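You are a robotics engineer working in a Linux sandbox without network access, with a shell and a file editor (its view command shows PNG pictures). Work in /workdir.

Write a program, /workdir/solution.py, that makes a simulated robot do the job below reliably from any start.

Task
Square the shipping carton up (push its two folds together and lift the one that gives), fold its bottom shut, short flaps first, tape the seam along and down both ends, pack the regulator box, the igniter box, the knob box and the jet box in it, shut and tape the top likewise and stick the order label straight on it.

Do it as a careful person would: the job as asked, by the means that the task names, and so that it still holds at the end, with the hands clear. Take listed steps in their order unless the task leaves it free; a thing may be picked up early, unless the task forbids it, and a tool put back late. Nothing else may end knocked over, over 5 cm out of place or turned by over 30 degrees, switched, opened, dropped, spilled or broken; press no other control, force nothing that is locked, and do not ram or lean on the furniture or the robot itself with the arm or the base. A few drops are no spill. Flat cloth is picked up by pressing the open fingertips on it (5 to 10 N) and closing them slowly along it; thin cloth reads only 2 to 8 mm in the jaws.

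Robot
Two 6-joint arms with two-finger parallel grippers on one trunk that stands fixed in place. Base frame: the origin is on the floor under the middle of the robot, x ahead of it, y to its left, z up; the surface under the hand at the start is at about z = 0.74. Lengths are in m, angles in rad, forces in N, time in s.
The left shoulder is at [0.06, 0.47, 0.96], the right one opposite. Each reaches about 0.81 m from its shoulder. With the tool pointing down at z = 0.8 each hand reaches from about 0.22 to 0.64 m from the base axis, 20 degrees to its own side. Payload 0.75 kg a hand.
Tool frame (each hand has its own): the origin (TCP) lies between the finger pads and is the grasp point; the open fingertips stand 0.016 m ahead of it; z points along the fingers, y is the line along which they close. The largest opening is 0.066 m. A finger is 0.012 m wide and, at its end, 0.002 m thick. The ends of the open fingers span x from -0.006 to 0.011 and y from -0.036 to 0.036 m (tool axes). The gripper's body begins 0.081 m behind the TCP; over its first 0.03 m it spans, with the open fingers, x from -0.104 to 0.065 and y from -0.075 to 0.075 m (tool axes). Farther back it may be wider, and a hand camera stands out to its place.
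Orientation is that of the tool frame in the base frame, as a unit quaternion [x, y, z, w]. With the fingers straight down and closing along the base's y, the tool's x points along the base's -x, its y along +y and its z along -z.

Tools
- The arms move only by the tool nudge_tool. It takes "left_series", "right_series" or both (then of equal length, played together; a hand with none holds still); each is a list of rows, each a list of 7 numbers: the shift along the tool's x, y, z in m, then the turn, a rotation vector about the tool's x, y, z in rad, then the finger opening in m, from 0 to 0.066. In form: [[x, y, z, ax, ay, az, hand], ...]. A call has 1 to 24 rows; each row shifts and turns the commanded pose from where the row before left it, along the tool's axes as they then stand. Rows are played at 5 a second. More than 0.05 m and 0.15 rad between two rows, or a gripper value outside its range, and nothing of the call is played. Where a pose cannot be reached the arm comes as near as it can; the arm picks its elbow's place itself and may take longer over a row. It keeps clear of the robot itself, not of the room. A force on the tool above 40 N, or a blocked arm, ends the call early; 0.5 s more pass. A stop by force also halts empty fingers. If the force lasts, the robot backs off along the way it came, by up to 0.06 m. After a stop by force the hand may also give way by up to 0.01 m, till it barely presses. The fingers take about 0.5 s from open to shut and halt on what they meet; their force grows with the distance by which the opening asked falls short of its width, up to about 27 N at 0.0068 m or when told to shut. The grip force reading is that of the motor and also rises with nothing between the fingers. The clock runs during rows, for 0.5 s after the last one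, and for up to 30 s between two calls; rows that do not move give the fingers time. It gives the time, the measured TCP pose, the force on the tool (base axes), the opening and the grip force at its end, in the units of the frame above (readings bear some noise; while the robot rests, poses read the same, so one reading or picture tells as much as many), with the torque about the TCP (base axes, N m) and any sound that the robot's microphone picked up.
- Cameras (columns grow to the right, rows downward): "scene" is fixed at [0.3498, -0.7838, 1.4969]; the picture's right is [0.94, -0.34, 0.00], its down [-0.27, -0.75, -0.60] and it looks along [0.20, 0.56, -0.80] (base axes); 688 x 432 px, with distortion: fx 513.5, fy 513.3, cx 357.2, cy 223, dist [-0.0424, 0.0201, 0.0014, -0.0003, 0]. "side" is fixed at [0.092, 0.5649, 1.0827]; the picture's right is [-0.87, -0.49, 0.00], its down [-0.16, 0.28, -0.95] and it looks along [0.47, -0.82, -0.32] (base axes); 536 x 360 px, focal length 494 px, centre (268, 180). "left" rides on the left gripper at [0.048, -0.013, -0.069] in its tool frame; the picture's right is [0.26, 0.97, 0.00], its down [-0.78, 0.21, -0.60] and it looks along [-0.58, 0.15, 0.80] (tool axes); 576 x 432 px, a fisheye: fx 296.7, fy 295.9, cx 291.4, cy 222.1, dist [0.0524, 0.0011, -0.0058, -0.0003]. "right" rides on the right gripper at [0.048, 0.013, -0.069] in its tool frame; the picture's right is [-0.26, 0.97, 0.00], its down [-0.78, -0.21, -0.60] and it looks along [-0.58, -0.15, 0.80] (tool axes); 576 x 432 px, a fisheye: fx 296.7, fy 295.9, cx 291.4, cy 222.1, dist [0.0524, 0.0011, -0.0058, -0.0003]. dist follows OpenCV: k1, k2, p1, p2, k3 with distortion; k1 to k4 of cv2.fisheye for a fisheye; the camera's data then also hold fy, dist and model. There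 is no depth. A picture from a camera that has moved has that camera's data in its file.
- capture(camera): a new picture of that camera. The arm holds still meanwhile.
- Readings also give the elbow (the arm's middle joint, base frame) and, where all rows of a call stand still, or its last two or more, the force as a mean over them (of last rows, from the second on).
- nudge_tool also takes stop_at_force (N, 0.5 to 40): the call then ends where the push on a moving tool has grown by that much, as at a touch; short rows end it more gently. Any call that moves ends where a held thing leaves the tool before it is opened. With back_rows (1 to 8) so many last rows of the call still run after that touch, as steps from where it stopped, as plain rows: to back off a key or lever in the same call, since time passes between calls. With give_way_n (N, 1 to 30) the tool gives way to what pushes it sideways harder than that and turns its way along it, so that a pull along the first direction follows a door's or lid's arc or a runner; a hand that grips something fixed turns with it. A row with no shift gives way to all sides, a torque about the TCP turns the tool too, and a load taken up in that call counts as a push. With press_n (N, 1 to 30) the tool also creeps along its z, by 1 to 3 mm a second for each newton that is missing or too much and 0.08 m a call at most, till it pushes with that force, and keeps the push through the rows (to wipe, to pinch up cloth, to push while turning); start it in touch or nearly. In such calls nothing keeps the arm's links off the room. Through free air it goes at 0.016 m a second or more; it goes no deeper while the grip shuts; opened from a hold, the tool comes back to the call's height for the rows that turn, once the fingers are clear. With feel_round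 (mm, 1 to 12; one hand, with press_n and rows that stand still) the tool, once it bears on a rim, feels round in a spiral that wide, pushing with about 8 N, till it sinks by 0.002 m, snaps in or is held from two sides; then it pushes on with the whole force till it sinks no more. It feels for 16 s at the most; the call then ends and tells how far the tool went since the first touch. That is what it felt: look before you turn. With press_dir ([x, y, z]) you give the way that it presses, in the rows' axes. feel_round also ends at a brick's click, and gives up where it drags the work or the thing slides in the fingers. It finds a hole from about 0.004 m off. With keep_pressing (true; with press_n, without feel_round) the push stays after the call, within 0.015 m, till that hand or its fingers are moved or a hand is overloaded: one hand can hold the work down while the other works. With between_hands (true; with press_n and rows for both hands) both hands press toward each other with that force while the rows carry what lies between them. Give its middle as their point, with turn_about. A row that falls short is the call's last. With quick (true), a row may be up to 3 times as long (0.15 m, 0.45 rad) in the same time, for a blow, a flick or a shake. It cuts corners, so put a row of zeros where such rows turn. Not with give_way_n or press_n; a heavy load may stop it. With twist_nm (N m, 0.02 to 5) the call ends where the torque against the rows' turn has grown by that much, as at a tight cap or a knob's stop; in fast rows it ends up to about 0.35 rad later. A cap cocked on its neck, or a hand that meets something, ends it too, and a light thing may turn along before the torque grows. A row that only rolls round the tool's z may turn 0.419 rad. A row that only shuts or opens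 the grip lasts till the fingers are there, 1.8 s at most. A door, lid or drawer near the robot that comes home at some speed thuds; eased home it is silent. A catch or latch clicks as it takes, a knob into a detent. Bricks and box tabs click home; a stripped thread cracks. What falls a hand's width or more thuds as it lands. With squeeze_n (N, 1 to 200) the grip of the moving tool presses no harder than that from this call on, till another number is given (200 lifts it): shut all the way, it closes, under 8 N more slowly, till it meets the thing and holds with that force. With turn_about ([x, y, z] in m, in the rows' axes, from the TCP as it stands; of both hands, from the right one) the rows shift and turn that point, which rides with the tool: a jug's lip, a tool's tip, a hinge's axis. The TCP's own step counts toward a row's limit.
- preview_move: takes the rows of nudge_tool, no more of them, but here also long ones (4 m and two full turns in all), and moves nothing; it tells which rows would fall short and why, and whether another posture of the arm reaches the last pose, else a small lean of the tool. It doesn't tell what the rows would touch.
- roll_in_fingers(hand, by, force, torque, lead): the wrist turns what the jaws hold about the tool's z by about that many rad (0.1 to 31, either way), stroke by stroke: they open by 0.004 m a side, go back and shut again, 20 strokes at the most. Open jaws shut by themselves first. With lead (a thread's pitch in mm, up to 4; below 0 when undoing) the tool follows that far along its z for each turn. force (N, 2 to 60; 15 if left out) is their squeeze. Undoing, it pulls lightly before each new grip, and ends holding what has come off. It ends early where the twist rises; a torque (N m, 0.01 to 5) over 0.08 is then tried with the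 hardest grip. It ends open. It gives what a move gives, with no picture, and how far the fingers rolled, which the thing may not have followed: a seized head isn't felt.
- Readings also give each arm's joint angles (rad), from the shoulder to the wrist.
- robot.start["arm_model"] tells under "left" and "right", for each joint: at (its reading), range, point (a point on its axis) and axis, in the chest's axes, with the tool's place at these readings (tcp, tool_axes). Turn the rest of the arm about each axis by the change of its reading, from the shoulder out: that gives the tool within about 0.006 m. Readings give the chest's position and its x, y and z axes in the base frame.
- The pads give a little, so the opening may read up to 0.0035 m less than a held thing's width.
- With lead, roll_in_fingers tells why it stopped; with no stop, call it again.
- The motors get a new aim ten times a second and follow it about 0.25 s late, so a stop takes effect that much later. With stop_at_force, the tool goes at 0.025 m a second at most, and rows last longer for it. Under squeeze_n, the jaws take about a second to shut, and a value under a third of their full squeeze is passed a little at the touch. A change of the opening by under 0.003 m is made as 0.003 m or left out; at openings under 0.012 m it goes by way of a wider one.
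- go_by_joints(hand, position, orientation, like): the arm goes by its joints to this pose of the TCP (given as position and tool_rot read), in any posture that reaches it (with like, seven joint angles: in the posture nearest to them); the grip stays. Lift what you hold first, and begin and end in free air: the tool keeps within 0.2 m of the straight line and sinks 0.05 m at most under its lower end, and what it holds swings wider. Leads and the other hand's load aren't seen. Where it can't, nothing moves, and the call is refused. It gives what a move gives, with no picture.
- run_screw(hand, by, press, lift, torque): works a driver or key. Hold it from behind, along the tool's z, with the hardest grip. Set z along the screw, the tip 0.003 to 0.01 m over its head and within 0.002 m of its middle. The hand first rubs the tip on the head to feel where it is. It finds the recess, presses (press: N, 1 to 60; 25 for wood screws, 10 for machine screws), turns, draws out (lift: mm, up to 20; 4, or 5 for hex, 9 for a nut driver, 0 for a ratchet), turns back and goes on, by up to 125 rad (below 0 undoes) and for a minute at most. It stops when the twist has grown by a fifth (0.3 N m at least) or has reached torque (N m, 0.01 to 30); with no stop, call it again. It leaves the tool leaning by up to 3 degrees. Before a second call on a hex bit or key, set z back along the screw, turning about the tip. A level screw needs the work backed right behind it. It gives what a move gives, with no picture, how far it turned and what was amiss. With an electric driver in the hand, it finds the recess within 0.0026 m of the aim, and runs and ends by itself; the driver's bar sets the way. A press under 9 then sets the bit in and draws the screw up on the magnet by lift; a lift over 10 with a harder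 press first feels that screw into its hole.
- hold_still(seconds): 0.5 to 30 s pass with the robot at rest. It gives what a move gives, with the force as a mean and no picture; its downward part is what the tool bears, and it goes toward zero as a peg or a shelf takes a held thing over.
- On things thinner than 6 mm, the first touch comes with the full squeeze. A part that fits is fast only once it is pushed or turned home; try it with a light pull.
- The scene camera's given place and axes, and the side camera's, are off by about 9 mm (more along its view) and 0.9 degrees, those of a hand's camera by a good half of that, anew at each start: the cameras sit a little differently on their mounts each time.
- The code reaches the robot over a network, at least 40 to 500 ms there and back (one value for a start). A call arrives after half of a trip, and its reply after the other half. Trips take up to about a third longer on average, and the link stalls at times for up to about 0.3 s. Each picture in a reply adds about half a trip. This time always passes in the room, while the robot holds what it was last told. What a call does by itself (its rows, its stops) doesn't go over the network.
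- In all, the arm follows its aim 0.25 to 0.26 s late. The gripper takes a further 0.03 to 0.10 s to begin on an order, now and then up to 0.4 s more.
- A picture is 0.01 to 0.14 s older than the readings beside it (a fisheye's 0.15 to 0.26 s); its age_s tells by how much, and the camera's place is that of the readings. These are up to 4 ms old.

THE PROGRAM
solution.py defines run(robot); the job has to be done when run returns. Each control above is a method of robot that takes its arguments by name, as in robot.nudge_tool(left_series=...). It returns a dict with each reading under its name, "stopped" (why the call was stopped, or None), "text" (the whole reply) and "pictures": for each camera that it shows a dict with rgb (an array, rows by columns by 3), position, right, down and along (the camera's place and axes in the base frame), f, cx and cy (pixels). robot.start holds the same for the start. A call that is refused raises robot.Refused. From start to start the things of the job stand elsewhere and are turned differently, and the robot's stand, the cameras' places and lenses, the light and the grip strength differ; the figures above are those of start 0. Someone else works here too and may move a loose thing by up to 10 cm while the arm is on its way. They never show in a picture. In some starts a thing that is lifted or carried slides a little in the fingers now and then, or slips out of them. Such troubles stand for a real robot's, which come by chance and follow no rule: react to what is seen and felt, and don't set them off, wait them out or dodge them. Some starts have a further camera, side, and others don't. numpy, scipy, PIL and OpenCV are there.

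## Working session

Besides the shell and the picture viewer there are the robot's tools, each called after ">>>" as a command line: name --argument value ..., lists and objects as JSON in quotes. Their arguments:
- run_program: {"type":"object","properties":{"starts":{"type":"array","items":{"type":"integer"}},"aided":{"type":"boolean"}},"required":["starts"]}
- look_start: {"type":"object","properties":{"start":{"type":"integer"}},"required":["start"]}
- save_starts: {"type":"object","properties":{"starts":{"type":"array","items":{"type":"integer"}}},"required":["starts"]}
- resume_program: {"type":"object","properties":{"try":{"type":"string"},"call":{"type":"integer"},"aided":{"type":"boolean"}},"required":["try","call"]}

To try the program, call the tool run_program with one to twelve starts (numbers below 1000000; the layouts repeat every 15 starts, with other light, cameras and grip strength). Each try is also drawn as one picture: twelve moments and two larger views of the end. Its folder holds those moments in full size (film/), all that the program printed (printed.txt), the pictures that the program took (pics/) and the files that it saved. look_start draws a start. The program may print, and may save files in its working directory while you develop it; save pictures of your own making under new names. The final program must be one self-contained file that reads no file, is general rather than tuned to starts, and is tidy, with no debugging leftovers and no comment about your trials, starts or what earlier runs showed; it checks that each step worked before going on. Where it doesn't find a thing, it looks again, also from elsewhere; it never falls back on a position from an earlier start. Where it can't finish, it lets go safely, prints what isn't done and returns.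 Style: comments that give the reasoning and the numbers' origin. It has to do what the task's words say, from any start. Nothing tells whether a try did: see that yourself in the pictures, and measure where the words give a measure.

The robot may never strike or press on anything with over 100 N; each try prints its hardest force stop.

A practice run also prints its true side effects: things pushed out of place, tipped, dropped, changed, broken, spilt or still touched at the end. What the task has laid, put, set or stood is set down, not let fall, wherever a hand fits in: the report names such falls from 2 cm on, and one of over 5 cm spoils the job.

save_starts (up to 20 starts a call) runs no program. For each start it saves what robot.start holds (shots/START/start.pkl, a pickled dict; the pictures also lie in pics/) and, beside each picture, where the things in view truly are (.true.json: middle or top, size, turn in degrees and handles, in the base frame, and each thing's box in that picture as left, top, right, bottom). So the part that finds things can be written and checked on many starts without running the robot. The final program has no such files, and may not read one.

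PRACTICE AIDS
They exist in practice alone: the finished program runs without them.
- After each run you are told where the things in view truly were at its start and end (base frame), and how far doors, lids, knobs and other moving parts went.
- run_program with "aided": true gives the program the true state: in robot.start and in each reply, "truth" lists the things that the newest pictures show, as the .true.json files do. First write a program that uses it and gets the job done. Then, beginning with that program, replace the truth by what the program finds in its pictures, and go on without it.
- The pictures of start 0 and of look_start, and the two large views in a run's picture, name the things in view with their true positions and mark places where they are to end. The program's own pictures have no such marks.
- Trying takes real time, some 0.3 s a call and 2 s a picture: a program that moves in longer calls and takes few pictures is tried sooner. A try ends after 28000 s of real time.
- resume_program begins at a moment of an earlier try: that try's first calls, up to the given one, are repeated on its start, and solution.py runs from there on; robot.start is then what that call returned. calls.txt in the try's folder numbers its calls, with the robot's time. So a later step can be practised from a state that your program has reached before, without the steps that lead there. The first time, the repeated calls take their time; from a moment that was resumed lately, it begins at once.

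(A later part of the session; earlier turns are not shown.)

```bash
cd /workdir; ls runs | tail -40 | tr '\n' ' '; echo; for d in runs/1??_* runs/09[0-9]_*; do [ -f $d/log.txt ] && awk -v d=$d '/^STEP/{s=$0} /^jaws/{j=$0; t=prev} /left the tool/ && /miss/{print d, "|", s, "|", j, "| grip at", substr(t,1,40), "|", substr($0,1,36)} /miss/{prev=$0}' $d/log.txt; done | sed 's/  */ /g' | cut -c1-200
```

```text
094_start1 094_start12 094_start3 095_start3 096_start1 097_start1 098_start2 098_start4 098_start6 098_start8 099_start0 099_start10 099_start11 099_start13 099_start14 099_start7 100_start1 100_start10 100_start11 100_start12 100_start13 100_start2 100_start3 100_start5 100_start6 100_start9 101_start2 102_start6 103_start15 103_start16 103_start17 103_start18 103_start19 103_start2 103_start21 103_start22 103_start23 103_start24 103_start25 103_start26 
runs/100_start1 | STEP 5 fold the short bottom flaps | jaws [('r', 39.4)] | grip at 373 r [ 0.335 -0.148 0.986] miss [0. 2. | 423 l [ 0.295 -0.021 0.917] miss [ 
runs/100_start1 | STEP 5 fold the short bottom flaps | jaws [('r', 39.4)] | grip at 373 r [ 0.335 -0.148 0.986] miss [0. 2. | 423 r [ 0.468 -0.158 0.918] miss [-
runs/100_start1 | STEP 5 fold the short bottom flaps | jaws [('r', 39.4)] | grip at 373 r [ 0.335 -0.148 0.986] miss [0. 2. | 424 l [ 0.293 -0.019 0.914] miss [ 
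runs/100_start1 | STEP 5 fold the short bottom flaps | jaws [('r', 39.4)] | grip at 373 r [ 0.335 -0.148 0.986] miss [0. 2. | 424 r [ 0.468 -0.157 0.916] miss [-
runs/100_start1 | STEP 5 fold the short bottom flaps | jaws [('r', 39.4)] | grip at 373 r [ 0.335 -0.148 0.986] miss [0. 2. | 424 l [ 0.293 -0.019 0.914] miss [0
runs/100_start1 | STEP 5 fold the short bottom flaps | jaws [('r', 39.4)] | grip at 373 r [ 0.335 -0.148 0.986] miss [0. 2. | 424 r [ 0.468 -0.157 0.916] miss [0
runs/100_start1 | STEP 5 fold the short bottom flaps | jaws [('r', 39.4)] | grip at 373 r [ 0.335 -0.148 0.986] miss [0. 2. | 426 l [ 0.292 -0.02 0.914] miss [ 
runs/100_start1 | STEP 5 fold the short bottom flaps | jaws [('r', 39.4)] | grip at 373 r [ 0.335 -0.148 0.986] miss [0. 2. | 426 r [ 0.472 -0.162 0.916] miss [-
runs/100_start1 | STEP 5 fold the short bottom flaps | jaws [('r', 39.4)] | grip at 373 r [ 0.335 -0.148 0.986] miss [0. 2. | 430 l [ 0.285 -0.015 0.914] miss [ 
runs/100_start1 | STEP 5 fold the short bottom flaps | jaws [('r', 39.4)] | grip at 373 r [ 0.335 -0.148 0.986] miss [0. 2. | 430 r [ 0.472 -0.16 0.916] miss [-
runs/100_start1 | STEP 5 fold the short bottom flaps | jaws [('r', 39.4)] | grip at 373 r [ 0.335 -0.148 0.986] miss [0. 2. | 430 l [ 0.285 -0.015 0.914] miss [0
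runs/100_start1 | STEP 5 fold the short bottom flaps | jaws [('r', 39.4)] | grip at 373 r [ 0.335 -0.148 0.986] miss [0. 2. | 430 r [ 0.472 -0.16 0.916] miss [0
runs/100_start1 | STEP 15 fold the short top flaps | jaws [('r', 39.6)] | grip at 994 r [ 0.326 -0.174 0.899] miss [0. 1. | 1046 l [ 0.286 -0.022 0.829] miss [
runs/100_start10 | STEP 5 fold the short bottom flaps | jaws [('r', 40.3)] | grip at 444 r [ 0.334 -0.15 0.985] miss [-2. | 497 l [ 0.296 -0.029 0.918] miss [ 
runs/100_start10 | STEP 5 fold the short bottom flaps | jaws [('r', 40.3)] | grip at 444 r [ 0.334 -0.15 0.985] miss [-2. | 497 r [ 0.47 -0.167 0.909] miss [-
runs/100_start10 | STEP 5 fold the short bottom flaps | jaws [('r', 40.3)] | grip at 444 r [ 0.334 -0.15 0.985] miss [-2. | 500 l [ 0.293 -0.023 0.916] miss [ 
runs/100_start10 | STEP 5 fold the short bottom flaps | jaws [('r', 40.3)] | grip at 444 r [ 0.334 -0.15 0.985] miss [-2. | 500 r [ 0.472 -0.168 0.911] miss [-
runs/100_start10 | STEP 5 fold the short bottom flaps | jaws [('r', 40.3)] | grip at 444 r [ 0.334 -0.15 0.985] miss [-2. | 500 l [ 0.293 -0.023 0.916] miss [0
runs/100_start10 | STEP 5 fold the short bottom flaps | jaws [('r', 40.3)] | grip at 444 r [ 0.334 -0.15 0.985] miss [-2. | 500 r [ 0.472 -0.168 0.911] miss [0
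runs/100_start10 | STEP 5 fold the short bottom flaps | jaws [('r', 40.3)] | grip at 444 r [ 0.334 -0.15 0.985] miss [-2. | 501 l [ 0.291 -0.023 0.917] miss [ 
runs/100_start10 | STEP 5 fold the short bottom flaps | jaws [('r', 40.3)] | grip at 444 r [ 0.334 -0.15 0.985] miss [-2. | 501 r [ 0.476 -0.171 0.911] miss [-
runs/100_start10 | STEP 5 fold the short bottom flaps | jaws [('r', 40.3)] | grip at 444 r [ 0.334 -0.15 0.985] miss [-2. | 503 l [ 0.29 -0.024 0.916] miss [ 
runs/100_start10 | STEP 5 fold the short bottom flaps | jaws [('r', 40.3)] | grip at 444 r [ 0.334 -0.15 0.985] miss [-2. | 503 r [ 0.475 -0.17 0.911] miss [-
runs/100_start10 | STEP 15 fold the short top flaps | jaws [('r', 40.3)] | grip at 1175 r [ 0.324 -0.174 0.9 ] miss [-1. | 1228 l [ 0.291 -0.026 0.826] miss [
runs/100_start10 | STEP 15 fold the short top flaps | jaws [('r', 40.3)] | grip at 1175 r [ 0.324 -0.174 0.9 ] miss [-1. | 1232 l [ 0.282 -0.02 0.826] miss [
runs/100_start10 | STEP 15 fold the short top flaps | jaws [('r', 40.3)] | grip at 1175 r [ 0.324 -0.174 0.9 ] miss [-1. | 1234 l [ 0.281 -0.018 0.827] miss [
runs/100_start10 | STEP 15 fold the short top flaps | jaws [('r', 40.3)] | grip at 1175 r [ 0.324 -0.174 0.9 ] miss [-1. | 1234 l [ 0.281 -0.018 0.827] miss [
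runs/100_start11 | STEP 5 fold the short bottom flaps | jaws [('r', 40.3)] | grip at 441 r [ 0.339 -0.154 0.986] miss [0. 1. | 499 l [ 0.292 -0.019 0.916] miss [ 
runs/100_start11 | STEP 5 fold the short bottom flaps | jaws [('r', 40.3)] | grip at 441 r [ 0.339 -0.154 0.986] miss [0. 1. | 499 r [ 0.475 -0.164 0.915] miss [-
runs/100_start11 | STEP 5 fold the short bottom flaps | jaws [('r', 40.3)] | grip at 441 r [ 0.339 -0.154 0.986] miss [0. 1. | 499 l [ 0.292 -0.019 0.916] miss [0
runs/100_start11 | STEP 5 fold the short bottom flaps | jaws [('r', 40.3)] | grip at 441 r [ 0.339 -0.154 0.986] miss [0. 1. | 499 r [ 0.475 -0.164 0.915] miss [0
runs/100_start11 | STEP 5 fold the short bottom flaps | jaws [('r', 40.3)] | grip at 441 r [ 0.339 -0.154 0.986] miss [0. 1. | 500 l [ 0.29 -0.019 0.915] miss [ 
runs/100_start11 | STEP 5 fold the short bottom flaps | jaws [('r', 40.3)] | grip at 441 r [ 0.339 -0.154 0.986] miss [0. 1. | 500 r [ 0.476 -0.165 0.914] miss [-
runs/100_start11 | STEP 5 fold the short bottom flaps | jaws [('r', 40.3)] | grip at 441 r [ 0.339 -0.154 0.986] miss [0. 1. | 503 l [ 0.291 -0.019 0.914] miss [ 
runs/100_start11 | STEP 5 fold the short bottom flaps | jaws [('r', 40.3)] | grip at 441 r [ 0.339 -0.154 0.986] miss [0. 1. | 503 r [ 0.476 -0.165 0.915] miss [-
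runs/100_start11 | STEP 5 fold the short bottom flaps | jaws [('r', 40.3)] | grip at 441 r [ 0.339 -0.154 0.986] miss [0. 1. | 503 l [ 0.291 -0.019 0.914] miss [0
runs/100_start11 | STEP 5 fold the short bottom flaps | jaws [('r', 40.3)] | grip at 441 r [ 0.339 -0.154 0.986] miss [0. 1. | 503 r [ 0.476 -0.165 0.915] miss [0
runs/100_start11 | STEP 15 fold the short top flaps | jaws [('r', 40.6)] | grip at 1097 r [ 0.325 -0.177 0.899] miss [0. 0 | 1152 l [ 0.295 -0.025 0.828] miss [
runs/100_start11 | STEP 15 fold the short top flaps | jaws [('r', 40.6)] | grip at 1097 r [ 0.325 -0.177 0.899] miss [0. 0 | 1156 l [ 0.284 -0.02 0.829] miss [
runs/100_start11 | STEP 15 fold the short top flaps | jaws [('r', 40.6)] | grip at 1097 r [ 0.325 -0.177 0.899] miss [0. 0 | 1158 l [ 0.284 -0.018 0.826] miss [
runs/100_start11 | STEP 15 fold the short top flaps | jaws [('r', 40.6)] | grip at 1097 r [ 0.325 -0.177 0.899] miss [0. 0 | 1158 l [ 0.284 -0.018 0.826] miss [
runs/100_start12 | STEP 5 fold the short bottom flaps | jaws [('r', 40.3)] | grip at 378 r [ 0.337 -0.151 0.986] miss [-1. | 433 l [ 0.295 -0.02 0.916] miss [ 
runs/100_start12 | STEP 5 fold the short bottom flaps | jaws [('r', 40.3)] | grip at 378 r [ 0.337 -0.151 0.986] miss [-1. | 433 r [ 0.475 -0.161 0.916] miss [-
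runs/100_start12 | STEP 15 fold the short top flaps | jaws [('r', 40.5)] | grip at 1022 r [ 0.325 -0.174 0.9 ] miss [-0. | 1076 l [ 0.291 -0.024 0.827] miss [
runs/100_start12 | STEP 15 fold the short top flaps | jaws [('r', 40.5)] | grip at 1022 r [ 0.325 -0.174 0.9 ] miss [-0. | 1081 l [ 0.283 -0.018 0.827] miss [
runs/100_start12 | STEP 15 fold the short top flaps | jaws [('r', 40.5)] | grip at 1022 r [ 0.325 -0.174 0.9 ] miss [-0. | 1081 l [ 0.283 -0.018 0.827] miss [
runs/100_start13 | STEP 5 fold the short bottom flaps | jaws [('r', 39.5)] | grip at 359 r [ 0.34 -0.151 0.988] miss [1. 1. | 413 l [ 0.302 -0.023 0.915] miss [ 
runs/100_start13 | STEP 5 fold the short bottom flaps | jaws [('r', 39.5)] | grip at 359 r [ 0.34 -0.151 0.988] miss [1. 1. | 413 r [ 0.474 -0.163 0.915] miss [-
runs/100_start13 | STEP 5 fold the short bottom flaps | jaws [('r', 39.5)] | grip at 359 r [ 0.34 -0.151 0.988] miss [1. 1. | 413 l [ 0.302 -0.023 0.915] miss [0
runs/100_start13 | STEP 5 fold the short bottom flaps | jaws [('r', 39.5)] | grip at 359 r [ 0.34 -0.151 0.988] miss [1. 1. | 413 r [ 0.474 -0.163 0.915] miss [0
runs/100_start13 | STEP 5 fold the short bottom flaps | jaws [('r', 39.5)] | grip at 359 r [ 0.34 -0.151 0.988] miss [1. 1. | 416 l [ 0.297 -0.021 0.915] miss [ 
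runs/100_start13 | STEP 5 fold the short bottom flaps | jaws [('r', 39.5)] | grip at 359 r [ 0.34 -0.151 0.988] miss [1. 1. | 416 r [ 0.477 -0.166 0.915] miss [-
runs/100_start13 | STEP 5 fold the short bottom flaps | jaws [('r', 39.5)] | grip at 359 r [ 0.34 -0.151 0.988] miss [1. 1. | 416 l [ 0.297 -0.021 0.915] miss [0
runs/100_start13 | STEP 5 fold the short bottom flaps | jaws [('r', 39.5)] | grip at 359 r [ 0.34 -0.151 0.988] miss [1. 1. | 416 r [ 0.477 -0.166 0.915] miss [0
runs/100_start13 | STEP 5 fold the short bottom flaps | jaws [('r', 39.5)] | grip at 359 r [ 0.34 -0.151 0.988] miss [1. 1. | 418 l [ 0.294 -0.02 0.914] miss [ 
runs/100_start13 | STEP 5 fold the short bottom flaps | jaws [('r', 39.5)] | grip at 359 r [ 0.34 -0.151 0.988] miss [1. 1. | 418 r [ 0.479 -0.169 0.915] miss [-
runs/100_start13 | STEP 5 fold the short bottom flaps | jaws [('r', 39.5)] | grip at 359 r [ 0.34 -0.151 0.988] miss [1. 1. | 419 l [ 0.293 -0.02 0.916] miss [ 
runs/100_start13 | STEP 5 fold the short bottom flaps | jaws [('r', 39.5)] | grip at 359 r [ 0.34 -0.151 0.988] miss [1. 1. | 419 r [ 0.477 -0.167 0.915] miss [-
runs/100_start13 | STEP 15 fold the short top flaps | jaws [('r', 39.7)] | grip at 1007 r [ 0.324 -0.176 0.899] miss [-1. | 1064 l [ 0.287 -0.026 0.831] miss [
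runs/100_start13 | STEP 15 fold the short top flaps | jaws [('r', 39.7)] | grip at 1007 r [ 0.324 -0.176 0.899] miss [-1. | 1064 l [ 0.287 -0.026 0.831] miss [
runs/100_start13 | STEP 15 fold the short top flaps | jaws [('r', 39.7)] | grip at 1007 r [ 0.324 -0.176 0.899] miss [-1. | 1065 l [ 0.285 -0.025 0.833] miss [
runs/100_start13 | STEP 15 fold the short top flaps | jaws [('r', 39.7)] | grip at 1007 r [ 0.324 -0.176 0.899] miss [-1. | 1068 l [ 0.283 -0.023 0.83 ] miss [
runs/100_start13 | STEP 15 fold the short top flaps | jaws [('r', 39.7)] | grip at 1007 r [ 0.324 -0.176 0.899] miss [-1. | 1068 l [ 0.283 -0.023 0.83 ] miss [
runs/100_start2 | STEP 5 fold the short bottom flaps | jaws [('r', 40.5)] | grip at 431 r [ 0.339 -0.149 0.987] miss [2. 3. | 480 l [ 0.298 -0.026 0.916] miss [ 
runs/100_start2 | STEP 5 fold the short bottom flaps | jaws [('r', 40.5)] | grip at 431 r [ 0.339 -0.149 0.987] miss [2. 3. | 480 r [ 0.472 -0.158 0.915] miss [-
runs/100_start2 | STEP 5 fold the short bottom flaps | jaws [('r', 40.5)] | grip at 431 r [ 0.339 -0.149 0.987] miss [2. 3. | 482 l [ 0.294 -0.021 0.914] miss [ 
runs/100_start2 | STEP 5 fold the short bottom flaps | jaws [('r', 40.5)] | grip at 431 r [ 0.339 -0.149 0.987] miss [2. 3. | 482 r [ 0.476 -0.161 0.916] miss [-
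runs/100_start2 | STEP 5 fold the short bottom flaps | jaws [('r', 40.5)] | grip at 431 r [ 0.339 -0.149 0.987] miss [2. 3. | 484 l [ 0.29 -0.019 0.913] miss [ 
runs/100_start2 | STEP 5 fold the short bottom flaps | jaws [('r', 40.5)] | grip at 431 r [ 0.339 -0.149 0.987] miss [2. 3. | 484 r [ 0.479 -0.163 0.914] miss [-
runs/100_start3 | STEP 5 fold the short bottom flaps | jaws [('r', 40.3)] | grip at 436 r [ 0.335 -0.151 0.987] miss [-1. | 483 l [ 0.293 -0.025 0.919] miss [ 
runs/100_start3 | STEP 5 fold the short bottom flaps | jaws [('r', 40.3)] | grip at 436 r [ 0.335 -0.151 0.987] miss [-1. | 483 r [ 0.469 -0.163 0.91 ] miss [-
runs/100_start3 | STEP 5 fold the short bottom flaps | jaws [('r', 40.3)] | grip at 436 r [ 0.335 -0.151 0.987] miss [-1. | 485 l [ 0.291 -0.022 0.916] miss [ 
runs/100_start3 | STEP 5 fold the short bottom flaps | jaws [('r', 40.3)] | grip at 436 r [ 0.335 -0.151 0.987] miss [-1. | 485 r [ 0.473 -0.166 0.911] miss [-
runs/100_start3 | STEP 5 fold the short bottom flaps | jaws [('r', 40.3)] | grip at 436 r [ 0.335 -0.151 0.987] miss [-1. | 488 l [ 0.289 -0.019 0.916] miss [ 
runs/100_start3 | STEP 5 fold the short bottom flaps | jaws [('r', 40.3)] | grip at 436 r [ 0.335 -0.151 0.987] miss [-1. | 488 r [ 0.475 -0.168 0.91 ] miss [-
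runs/100_start3 | STEP 15 fold the short top flaps | jaws [('r', 40.6)] | grip at 1013 r [ 0.324 -0.174 0.9 ] miss [-1. | 1060 l [ 0.29 -0.021 0.828] miss [
runs/100_start3 | STEP 15 fold the short top flaps | jaws [('r', 40.6)] | grip at 1013 r [ 0.324 -0.174 0.9 ] miss [-1. | 1062 l [ 0.281 -0.017 0.824] miss [
runs/100_start3 | STEP 15 fold the short top flaps | jaws [('r', 40.6)] | grip at 1013 r [ 0.324 -0.174 0.9 ] miss [-1. | 1062 l [ 0.281 -0.017 0.824] miss [
runs/100_start3 | STEP 15 fold the short top flaps | jaws [('r', 40.6)] | grip at 1013 r [ 0.324 -0.174 0.9 ] miss [-1. | 1063 l [ 0.281 -0.017 0.826] miss [
runs/100_start3 | STEP 15 fold the short top flaps | jaws [('r', 40.6)] | grip at 1013 r [ 0.324 -0.174 0.9 ] miss [-1. | 1064 l [ 0.281 -0.016 0.826] miss [
runs/100_start3 | STEP 15 fold the short top flaps | jaws [('r', 40.6)] | grip at 1013 r [ 0.324 -0.174 0.9 ] miss [-1. | 1064 l [ 0.281 -0.016 0.826] miss [
runs/100_start5 | STEP 5 fold the short bottom flaps | jaws [('r', 40.3)] | grip at 536 r [ 0.346 -0.159 0.986] miss [-1. | 589 l [ 0.301 -0.025 0.915] miss [ 
runs/100_start5 | STEP 5 fold the short bottom flaps | jaws [('r', 40.3)] | grip at 536 r [ 0.346 -0.159 0.986] miss [-1. | 589 r [ 0.481 -0.169 0.916] miss [-
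runs/100_start5 | STEP 5 fold the short bottom flaps | jaws [('r', 40.3)] | grip at 536 r [ 0.346 -0.159 0.986] miss [-1. | 589 l [ 0.301 -0.025 0.915] miss [0
runs/100_start5 | STEP 5 fold the short bottom flaps | jaws [('r', 40.3)] | grip at 536 r [ 0.346 -0.159 0.986] miss [-1. | 589 r [ 0.481 -0.169 0.916] miss [0
runs/100_start5 | STEP 5 fold the short bottom flaps | jaws [('r', 40.3)] | grip at 536 r [ 0.346 -0.159 0.986] miss [-1. | 590 l [ 0.3 -0.026 0.916] miss [ 
runs/100_start5 | STEP 5 fold the short bottom flaps | jaws [('r', 40.3)] | grip at 536 r [ 0.346 -0.159 0.986] miss [-1. | 590 r [ 0.484 -0.172 0.917] miss [-
runs/100_start5 | STEP 5 fold the short bottom flaps | jaws [('r', 40.3)] | grip at 536 r [ 0.346 -0.159 0.986] miss [-1. | 592 l [ 0.3 -0.026 0.915] miss [ 
runs/100_start5 | STEP 5 fold the short bottom flaps | jaws [('r', 40.3)] | grip at 536 r [ 0.346 -0.159 0.986] miss [-1. | 592 r [ 0.484 -0.173 0.915] miss [-
runs/100_start5 | STEP 15 fold the short top flaps | jaws [('r', 40.5)] | grip at 1154 r [ 0.324 -0.175 0.9 ] miss [-0. | 1205 l [ 0.29 -0.027 0.829] miss [
runs/100_start5 | STEP 15 fold the short top flaps | jaws [('r', 40.5)] | grip at 1154 r [ 0.324 -0.175 0.9 ] miss [-0. | 1209 l [ 0.28 -0.02 0.826] miss [
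< truncated lines 93-332 >
... 395 l [ 0.301 -0.021 0.913] miss [ 
runs/098_start4 | STEP 5 fold the short bottom flaps | jaws [('r', 39.6)] | grip at 280 r [ 0.338 -0.15 0.988] miss [0. 2. | 395 r [ 0.474 -0.171 0.907] miss [-
runs/098_start4 | STEP 5 fold the short bottom flaps | jaws [('r', 39.6)] | grip at 280 r [ 0.338 -0.15 0.988] miss [0. 2. | 395 l [ 0.301 -0.021 0.913] miss [0
runs/098_start4 | STEP 5 fold the short bottom flaps | jaws [('r', 39.6)] | grip at 280 r [ 0.338 -0.15 0.988] miss [0. 2. | 395 r [ 0.474 -0.171 0.907] miss [0
runs/098_start4 | STEP 5 fold the short bottom flaps | jaws [('r', 39.6)] | grip at 280 r [ 0.338 -0.15 0.988] miss [0. 2. | 396 l [ 0.299 -0.021 0.912] miss [ 
runs/098_start4 | STEP 5 fold the short bottom flaps | jaws [('r', 39.6)] | grip at 280 r [ 0.338 -0.15 0.988] miss [0. 2. | 396 r [ 0.477 -0.175 0.908] miss [-
runs/098_start4 | STEP 5 fold the short bottom flaps | jaws [('r', 39.6)] | grip at 280 r [ 0.338 -0.15 0.988] miss [0. 2. | 457 l [ 0.304 -0.023 0.91 ] miss [ 
runs/098_start4 | STEP 5 fold the short bottom flaps | jaws [('r', 39.6)] | grip at 280 r [ 0.338 -0.15 0.988] miss [0. 2. | 457 r [ 0.482 -0.18 0.907] miss [-
runs/098_start4 | STEP 5 fold the short bottom flaps | jaws [('r', 39.6)] | grip at 280 r [ 0.338 -0.15 0.988] miss [0. 2. | 457 l [ 0.304 -0.023 0.91 ] miss [0
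runs/098_start4 | STEP 5 fold the short bottom flaps | jaws [('r', 39.6)] | grip at 280 r [ 0.338 -0.15 0.988] miss [0. 2. | 457 r [ 0.482 -0.18 0.907] miss [0
runs/098_start4 | STEP 15 fold the short top flaps | jaws [('r', 39.6)] | grip at 1216 r [ 0.325 -0.173 0.9 ] miss [1. 1 | 1267 l [ 0.286 -0.02 0.833] miss [
runs/098_start4 | STEP 15 fold the short top flaps | jaws [('r', 39.6)] | grip at 1216 r [ 0.325 -0.173 0.9 ] miss [1. 1 | 1270 l [ 0.282 -0.018 0.831] miss [
runs/098_start4 | STEP 15 fold the short top flaps | jaws [('r', 39.6)] | grip at 1216 r [ 0.325 -0.173 0.9 ] miss [1. 1 | 1270 l [ 0.282 -0.018 0.831] miss [
runs/098_start4 | STEP 15 fold the short top flaps | jaws [('r', 39.6)] | grip at 1216 r [ 0.325 -0.173 0.9 ] miss [1. 1 | 1329 l [ 0.282 -0.015 0.826] miss [
runs/098_start4 | STEP 15 fold the short top flaps | jaws [('r', 39.6)] | grip at 1216 r [ 0.325 -0.173 0.9 ] miss [1. 1 | 1332 l [ 0.278 -0.011 0.822] miss [
runs/098_start4 | STEP 15 fold the short top flaps | jaws [('r', 39.6)] | grip at 1216 r [ 0.325 -0.173 0.9 ] miss [1. 1 | 1332 l [ 0.278 -0.011 0.822] miss [
runs/098_start4 | STEP 15 fold the short top flaps | jaws [('r', 39.6)] | grip at 1216 r [ 0.325 -0.173 0.9 ] miss [1. 1 | 1390 l [ 0.275 -0.012 0.827] miss [
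runs/098_start6 | STEP 1 make room | jaws [('l', 44.1)] | grip at 118 l [0.344 0.096 0.764] miss [-1. -1. | 122 l [0.346 0.096 0.856] miss [ 1.
runs/098_start6 | STEP 5 fold the short bottom flaps | jaws [('r', 40.6)] | grip at 363 r [ 0.338 -0.153 0.986] miss [ 1. - | 415 l [ 0.309 -0.032 0.916] miss [1
runs/098_start6 | STEP 5 fold the short bottom flaps | jaws [('r', 40.6)] | grip at 363 r [ 0.338 -0.153 0.986] miss [ 1. - | 415 r [ 0.469 -0.164 0.91 ] miss [-
runs/098_start6 | STEP 5 fold the short bottom flaps | jaws [('r', 40.6)] | grip at 363 r [ 0.338 -0.153 0.986] miss [ 1. - | 417 l [ 0.3 -0.029 0.917] miss [ 
runs/098_start6 | STEP 5 fold the short bottom flaps | jaws [('r', 40.6)] | grip at 363 r [ 0.338 -0.153 0.986] miss [ 1. - | 417 r [ 0.472 -0.167 0.91 ] miss [-
runs/098_start6 | STEP 5 fold the short bottom flaps | jaws [('r', 40.6)] | grip at 363 r [ 0.338 -0.153 0.986] miss [ 1. - | 420 l [ 0.298 -0.023 0.915] miss [ 
runs/098_start6 | STEP 5 fold the short bottom flaps | jaws [('r', 40.6)] | grip at 363 r [ 0.338 -0.153 0.986] miss [ 1. - | 420 r [ 0.475 -0.169 0.908] miss [-
runs/098_start6 | STEP 5 fold the short bottom flaps | jaws [('r', 40.6)] | grip at 363 r [ 0.338 -0.153 0.986] miss [ 1. - | 420 l [ 0.298 -0.023 0.915] miss [0
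runs/098_start6 | STEP 5 fold the short bottom flaps | jaws [('r', 40.6)] | grip at 363 r [ 0.338 -0.153 0.986] miss [ 1. - | 420 r [ 0.475 -0.169 0.908] miss [0
runs/098_start6 | STEP 5 fold the short bottom flaps | jaws [('r', 40.6)] | grip at 363 r [ 0.338 -0.153 0.986] miss [ 1. - | 421 l [ 0.296 -0.023 0.914] miss [ 
runs/098_start6 | STEP 5 fold the short bottom flaps | jaws [('r', 40.6)] | grip at 363 r [ 0.338 -0.153 0.986] miss [ 1. - | 421 r [ 0.478 -0.172 0.909] miss [-
runs/098_start6 | STEP 5 fold the short bottom flaps | jaws [('r', 40.6)] | grip at 363 r [ 0.338 -0.153 0.986] miss [ 1. - | 424 l [ 0.296 -0.022 0.912] miss [ 
runs/098_start6 | STEP 5 fold the short bottom flaps | jaws [('r', 40.6)] | grip at 363 r [ 0.338 -0.153 0.986] miss [ 1. - | 424 r [ 0.478 -0.171 0.91 ] miss [-
runs/098_start6 | STEP 5 fold the short bottom flaps | jaws [('r', 40.6)] | grip at 363 r [ 0.338 -0.153 0.986] miss [ 1. - | 424 l [ 0.296 -0.022 0.912] miss [0
runs/098_start6 | STEP 5 fold the short bottom flaps | jaws [('r', 40.6)] | grip at 363 r [ 0.338 -0.153 0.986] miss [ 1. - | 424 r [ 0.478 -0.171 0.91 ] miss [0
runs/098_start8 | STEP 5 fold the short bottom flaps | jaws [('r', 40.3)] | grip at 280 r [ 0.34 -0.153 0.984] miss [ 0. | 330 l [ 0.298 -0.026 0.916] miss [ 
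runs/098_start8 | STEP 5 fold the short bottom flaps | jaws [('r', 40.3)] | grip at 280 r [ 0.34 -0.153 0.984] miss [ 0. | 330 r [ 0.471 -0.161 0.916] miss [-
runs/098_start8 | STEP 5 fold the short bottom flaps | jaws [('r', 40.3)] | grip at 280 r [ 0.34 -0.153 0.984] miss [ 0. | 332 l [ 0.295 -0.021 0.914] miss [ 
runs/098_start8 | STEP 5 fold the short bottom flaps | jaws [('r', 40.3)] | grip at 280 r [ 0.34 -0.153 0.984] miss [ 0. | 332 r [ 0.475 -0.163 0.916] miss [-
runs/098_start8 | STEP 5 fold the short bottom flaps | jaws [('r', 40.3)] | grip at 280 r [ 0.34 -0.153 0.984] miss [ 0. | 334 l [ 0.295 -0.021 0.914] miss [ 
runs/098_start8 | STEP 5 fold the short bottom flaps | jaws [('r', 40.3)] | grip at 280 r [ 0.34 -0.153 0.984] miss [ 0. | 334 r [ 0.476 -0.162 0.916] miss [-
runs/098_start8 | STEP 5 fold the short bottom flaps | jaws [('r', 40.3)] | grip at 280 r [ 0.34 -0.153 0.984] miss [ 0. | 334 l [ 0.295 -0.021 0.914] miss [0
runs/098_start8 | STEP 5 fold the short bottom flaps | jaws [('r', 40.3)] | grip at 280 r [ 0.34 -0.153 0.984] miss [ 0. | 334 r [ 0.476 -0.162 0.916] miss [0
runs/098_start8 | STEP 5 fold the short bottom flaps | jaws [('r', 40.3)] | grip at 280 r [ 0.34 -0.153 0.984] miss [ 0. | 335 l [ 0.294 -0.021 0.914] miss [ 
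runs/098_start8 | STEP 5 fold the short bottom flaps | jaws [('r', 40.3)] | grip at 280 r [ 0.34 -0.153 0.984] miss [ 0. | 335 r [ 0.479 -0.166 0.915] miss [-
runs/098_start8 | STEP 5 fold the short bottom flaps | jaws [('r', 40.3)] | grip at 280 r [ 0.34 -0.153 0.984] miss [ 0. | 394 l [ 0.295 -0.029 0.914] miss [ 
runs/098_start8 | STEP 5 fold the short bottom flaps | jaws [('r', 40.3)] | grip at 280 r [ 0.34 -0.153 0.984] miss [ 0. | 394 r [ 0.472 -0.165 0.915] miss [-
runs/098_start8 | STEP 5 fold the short bottom flaps | jaws [('r', 40.3)] | grip at 280 r [ 0.34 -0.153 0.984] miss [ 0. | 398 l [ 0.289 -0.023 0.911] miss [ 
runs/098_start8 | STEP 5 fold the short bottom flaps | jaws [('r', 40.3)] | grip at 280 r [ 0.34 -0.153 0.984] miss [ 0. | 398 r [ 0.475 -0.167 0.914] miss [-
runs/098_start8 | STEP 5 fold the short bottom flaps | jaws [('r', 40.3)] | grip at 280 r [ 0.34 -0.153 0.984] miss [ 0. | 453 l [ 0.304 -0.031 0.916] miss [ 
runs/098_start8 | STEP 5 fold the short bottom flaps | jaws [('r', 40.3)] | grip at 280 r [ 0.34 -0.153 0.984] miss [ 0. | 453 r [ 0.466 -0.179 0.917] miss [-
runs/098_start8 | STEP 5 fold the short bottom flaps | jaws [('r', 40.3)] | grip at 280 r [ 0.34 -0.153 0.984] miss [ 0. | 457 l [ 0.297 -0.023 0.913] miss [ 
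runs/098_start8 | STEP 5 fold the short bottom flaps | jaws [('r', 40.3)] | grip at 280 r [ 0.34 -0.153 0.984] miss [ 0. | 457 r [ 0.469 -0.183 0.915] miss [-
runs/098_start8 | STEP 5 fold the short bottom flaps | jaws [('r', 40.3)] | grip at 280 r [ 0.34 -0.153 0.984] miss [ 0. | 457 l [ 0.297 -0.023 0.913] miss [0
runs/098_start8 | STEP 5 fold the short bottom flaps | jaws [('r', 40.3)] | grip at 280 r [ 0.34 -0.153 0.984] miss [ 0. | 457 r [ 0.469 -0.183 0.915] miss [0
runs/098_start8 | STEP 15 fold the short top flaps | jaws [('r', 40.7)] | grip at 995 r [ 0.326 -0.176 0.899] miss [1. 0. | 1044 l [ 0.297 -0.027 0.826] miss [
runs/098_start8 | STEP 15 fold the short top flaps | jaws [('r', 40.7)] | grip at 995 r [ 0.326 -0.176 0.899] miss [1. 0. | 1048 l [ 0.287 -0.021 0.826] miss [
runs/099_start0 | STEP 5 fold the short bottom flaps | jaws [('r', 40.4)] | grip at 486 r [ 0.342 -0.155 0.986] miss [-0. | 544 l [ 0.288 -0.02 0.914] miss [ 
runs/099_start0 | STEP 5 fold the short bottom flaps | jaws [('r', 40.4)] | grip at 486 r [ 0.342 -0.155 0.986] miss [-0. | 544 r [ 0.473 -0.165 0.912] miss [-
runs/099_start0 | STEP 15 fold the short top flaps | jaws [('r', 39.5)] | grip at 1130 r [ 0.325 -0.173 0.901] miss [1. 2 | 1184 l [ 0.289 -0.025 0.828] miss [
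runs/099_start0 | STEP 15 fold the short top flaps | jaws [('r', 39.5)] | grip at 1130 r [ 0.325 -0.173 0.901] miss [1. 2 | 1188 l [ 0.281 -0.021 0.825] miss [
runs/099_start11 | STEP 5 fold the short bottom flaps | jaws [('r', 40.3)] | grip at 500 r [ 0.34 -0.154 0.988] miss [0. 0. | 556 l [ 0.3 -0.023 0.916] miss [ 
runs/099_start11 | STEP 5 fold the short bottom flaps | jaws [('r', 40.3)] | grip at 500 r [ 0.34 -0.154 0.988] miss [0. 0. | 556 r [ 0.482 -0.167 0.915] miss [-
runs/099_start11 | STEP 5 fold the short bottom flaps | jaws [('r', 40.3)] | grip at 500 r [ 0.34 -0.154 0.988] miss [0. 0. | 556 l [ 0.3 -0.023 0.916] miss [0
runs/099_start11 | STEP 5 fold the short bottom flaps | jaws [('r', 40.3)] | grip at 500 r [ 0.34 -0.154 0.988] miss [0. 0. | 556 r [ 0.482 -0.167 0.915] miss [0
runs/099_start11 | STEP 5 fold the short bottom flaps | jaws [('r', 40.3)] | grip at 500 r [ 0.34 -0.154 0.988] miss [0. 0. | 558 l [ 0.298 -0.023 0.917] miss [ 
runs/099_start11 | STEP 5 fold the short bottom flaps | jaws [('r', 40.3)] | grip at 500 r [ 0.34 -0.154 0.988] miss [0. 0. | 558 r [ 0.484 -0.17 0.915] miss [-
runs/099_start13 | STEP 5 fold the short bottom flaps | jaws [('r', 39.5)] | grip at 347 r [ 0.338 -0.15 0.986] miss [-0. | 402 l [ 0.293 -0.021 0.914] miss [ 
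runs/099_start13 | STEP 5 fold the short bottom flaps | jaws [('r', 39.5)] | grip at 347 r [ 0.338 -0.15 0.986] miss [-0. | 402 r [ 0.474 -0.164 0.914] miss [-
runs/099_start13 | STEP 5 fold the short bottom flaps | jaws [('r', 39.5)] | grip at 347 r [ 0.338 -0.15 0.986] miss [-0. | 402 l [ 0.293 -0.021 0.914] miss [0
runs/099_start13 | STEP 5 fold the short bottom flaps | jaws [('r', 39.5)] | grip at 347 r [ 0.338 -0.15 0.986] miss [-0. | 402 r [ 0.474 -0.164 0.914] miss [0
runs/099_start13 | STEP 5 fold the short bottom flaps | jaws [('r', 39.5)] | grip at 347 r [ 0.338 -0.15 0.986] miss [-0. | 404 l [ 0.29 -0.019 0.914] miss [ 
runs/099_start13 | STEP 5 fold the short bottom flaps | jaws [('r', 39.5)] | grip at 347 r [ 0.338 -0.15 0.986] miss [-0. | 404 r [ 0.477 -0.166 0.915] miss [-
runs/099_start14 | STEP 5 fold the short bottom flaps | jaws [('r', 40.3)] | grip at 388 r [ 0.338 -0.151 0.988] miss [0. 2. | 441 l [ 0.293 -0.021 0.916] miss [ 
runs/099_start14 | STEP 5 fold the short bottom flaps | jaws [('r', 40.3)] | grip at 388 r [ 0.338 -0.151 0.988] miss [0. 2. | 441 r [ 0.472 -0.164 0.91 ] miss [-
runs/099_start14 | STEP 5 fold the short bottom flaps | jaws [('r', 40.3)] | grip at 388 r [ 0.338 -0.151 0.988] miss [0. 2. | 441 l [ 0.293 -0.021 0.916] miss [0
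runs/099_start14 | STEP 5 fold the short bottom flaps | jaws [('r', 40.3)] | grip at 388 r [ 0.338 -0.151 0.988] miss [0. 2. | 441 r [ 0.472 -0.164 0.91 ] miss [0
runs/099_start14 | STEP 5 fold the short bottom flaps | jaws [('r', 40.3)] | grip at 388 r [ 0.338 -0.151 0.988] miss [0. 2. | 443 l [ 0.291 -0.022 0.915] miss [ 
runs/099_start14 | STEP 5 fold the short bottom flaps | jaws [('r', 40.3)] | grip at 388 r [ 0.338 -0.151 0.988] miss [0. 2. | 443 r [ 0.475 -0.168 0.91 ] miss [-
runs/099_start14 | STEP 5 fold the short bottom flaps | jaws [('r', 40.3)] | grip at 388 r [ 0.338 -0.151 0.988] miss [0. 2. | 444 l [ 0.291 -0.021 0.915] miss [ 
runs/099_start14 | STEP 5 fold the short bottom flaps | jaws [('r', 40.3)] | grip at 388 r [ 0.338 -0.151 0.988] miss [0. 2. | 444 r [ 0.475 -0.168 0.909] miss [-
runs/099_start14 | STEP 15 fold the short top flaps | jaws [('r', 40.3)] | grip at 1051 r [ 0.325 -0.172 0.901] miss [-1. | 1103 l [ 0.296 -0.028 0.83 ] miss [
runs/099_start14 | STEP 15 fold the short top flaps | jaws [('r', 40.3)] | grip at 1051 r [ 0.325 -0.172 0.901] miss [-1. | 1103 l [ 0.296 -0.028 0.83 ] miss [
runs/099_start14 | STEP 15 fold the short top flaps | jaws [('r', 40.3)] | grip at 1051 r [ 0.325 -0.172 0.901] miss [-1. | 1104 l [ 0.294 -0.028 0.834] miss [
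runs/099_start14 | STEP 15 fold the short top flaps | jaws [('r', 40.3)] | grip at 1051 r [ 0.325 -0.172 0.901] miss [-1. | 1109 l [ 0.283 -0.021 0.832] miss [
runs/099_start7 | STEP 5 fold the short bottom flaps | jaws [('r', 40.3)] | grip at 342 r [ 0.339 -0.151 0.986] miss [ 1. | 392 l [ 0.301 -0.031 0.916] miss [ 
runs/099_start7 | STEP 5 fold the short bottom flaps | jaws [('r', 40.3)] | grip at 342 r [ 0.339 -0.151 0.986] miss [ 1. | 392 r [ 0.459 -0.162 0.906] miss [-
runs/099_start7 | STEP 5 fold the short bottom flaps | jaws [('r', 40.3)] | grip at 342 r [ 0.339 -0.151 0.986] miss [ 1. | 396 l [ 0.292 -0.021 0.916] miss [ 
runs/099_start7 | STEP 5 fold the short bottom flaps | jaws [('r', 40.3)] | grip at 342 r [ 0.339 -0.151 0.986] miss [ 1. | 396 r [ 0.466 -0.167 0.907] miss [-
runs/099_start7 | STEP 5 fold the short bottom flaps | jaws [('r', 40.3)] | grip at 342 r [ 0.339 -0.151 0.986] miss [ 1. | 399 l [ 0.291 -0.018 0.915] miss [ 
runs/099_start7 | STEP 5 fold the short bottom flaps | jaws [('r', 40.3)] | grip at 342 r [ 0.339 -0.151 0.986] miss [ 1. | 399 r [ 0.468 -0.169 0.907] miss [-
runs/099_start7 | STEP 5 fold the short bottom flaps | jaws [('r', 40.3)] | grip at 342 r [ 0.339 -0.151 0.986] miss [ 1. | 399 l [ 0.291 -0.018 0.915] miss [0
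runs/099_start7 | STEP 5 fold the short bottom flaps | jaws [('r', 40.3)] | grip at 342 r [ 0.339 -0.151 0.986] miss [ 1. | 399 r [ 0.468 -0.169 0.907] miss [0
runs/099_start7 | STEP 15 fold the short top flaps | jaws [('r', 40.6)] | grip at 954 r [ 0.325 -0.174 0.899] miss [-1. | 1003 l [ 0.288 -0.025 0.828] miss [
runs/099_start7 | STEP 15 fold the short top flaps | jaws [('r', 40.6)] | grip at 954 r [ 0.325 -0.174 0.899] miss [-1. | 1005 l [ 0.285 -0.022 0.827] miss [
runs/099_start7 | STEP 15 fold the short top flaps | jaws [('r', 40.6)] | grip at 954 r [ 0.325 -0.174 0.899] miss [-1. | 1005 l [ 0.285 -0.022 0.827] miss [
runs/099_start7 | STEP 15 fold the short top flaps | jaws [('r', 40.6)] | grip at 954 r [ 0.325 -0.174 0.899] miss [-1. | 1007 l [ 0.285 -0.022 0.829] miss [
```

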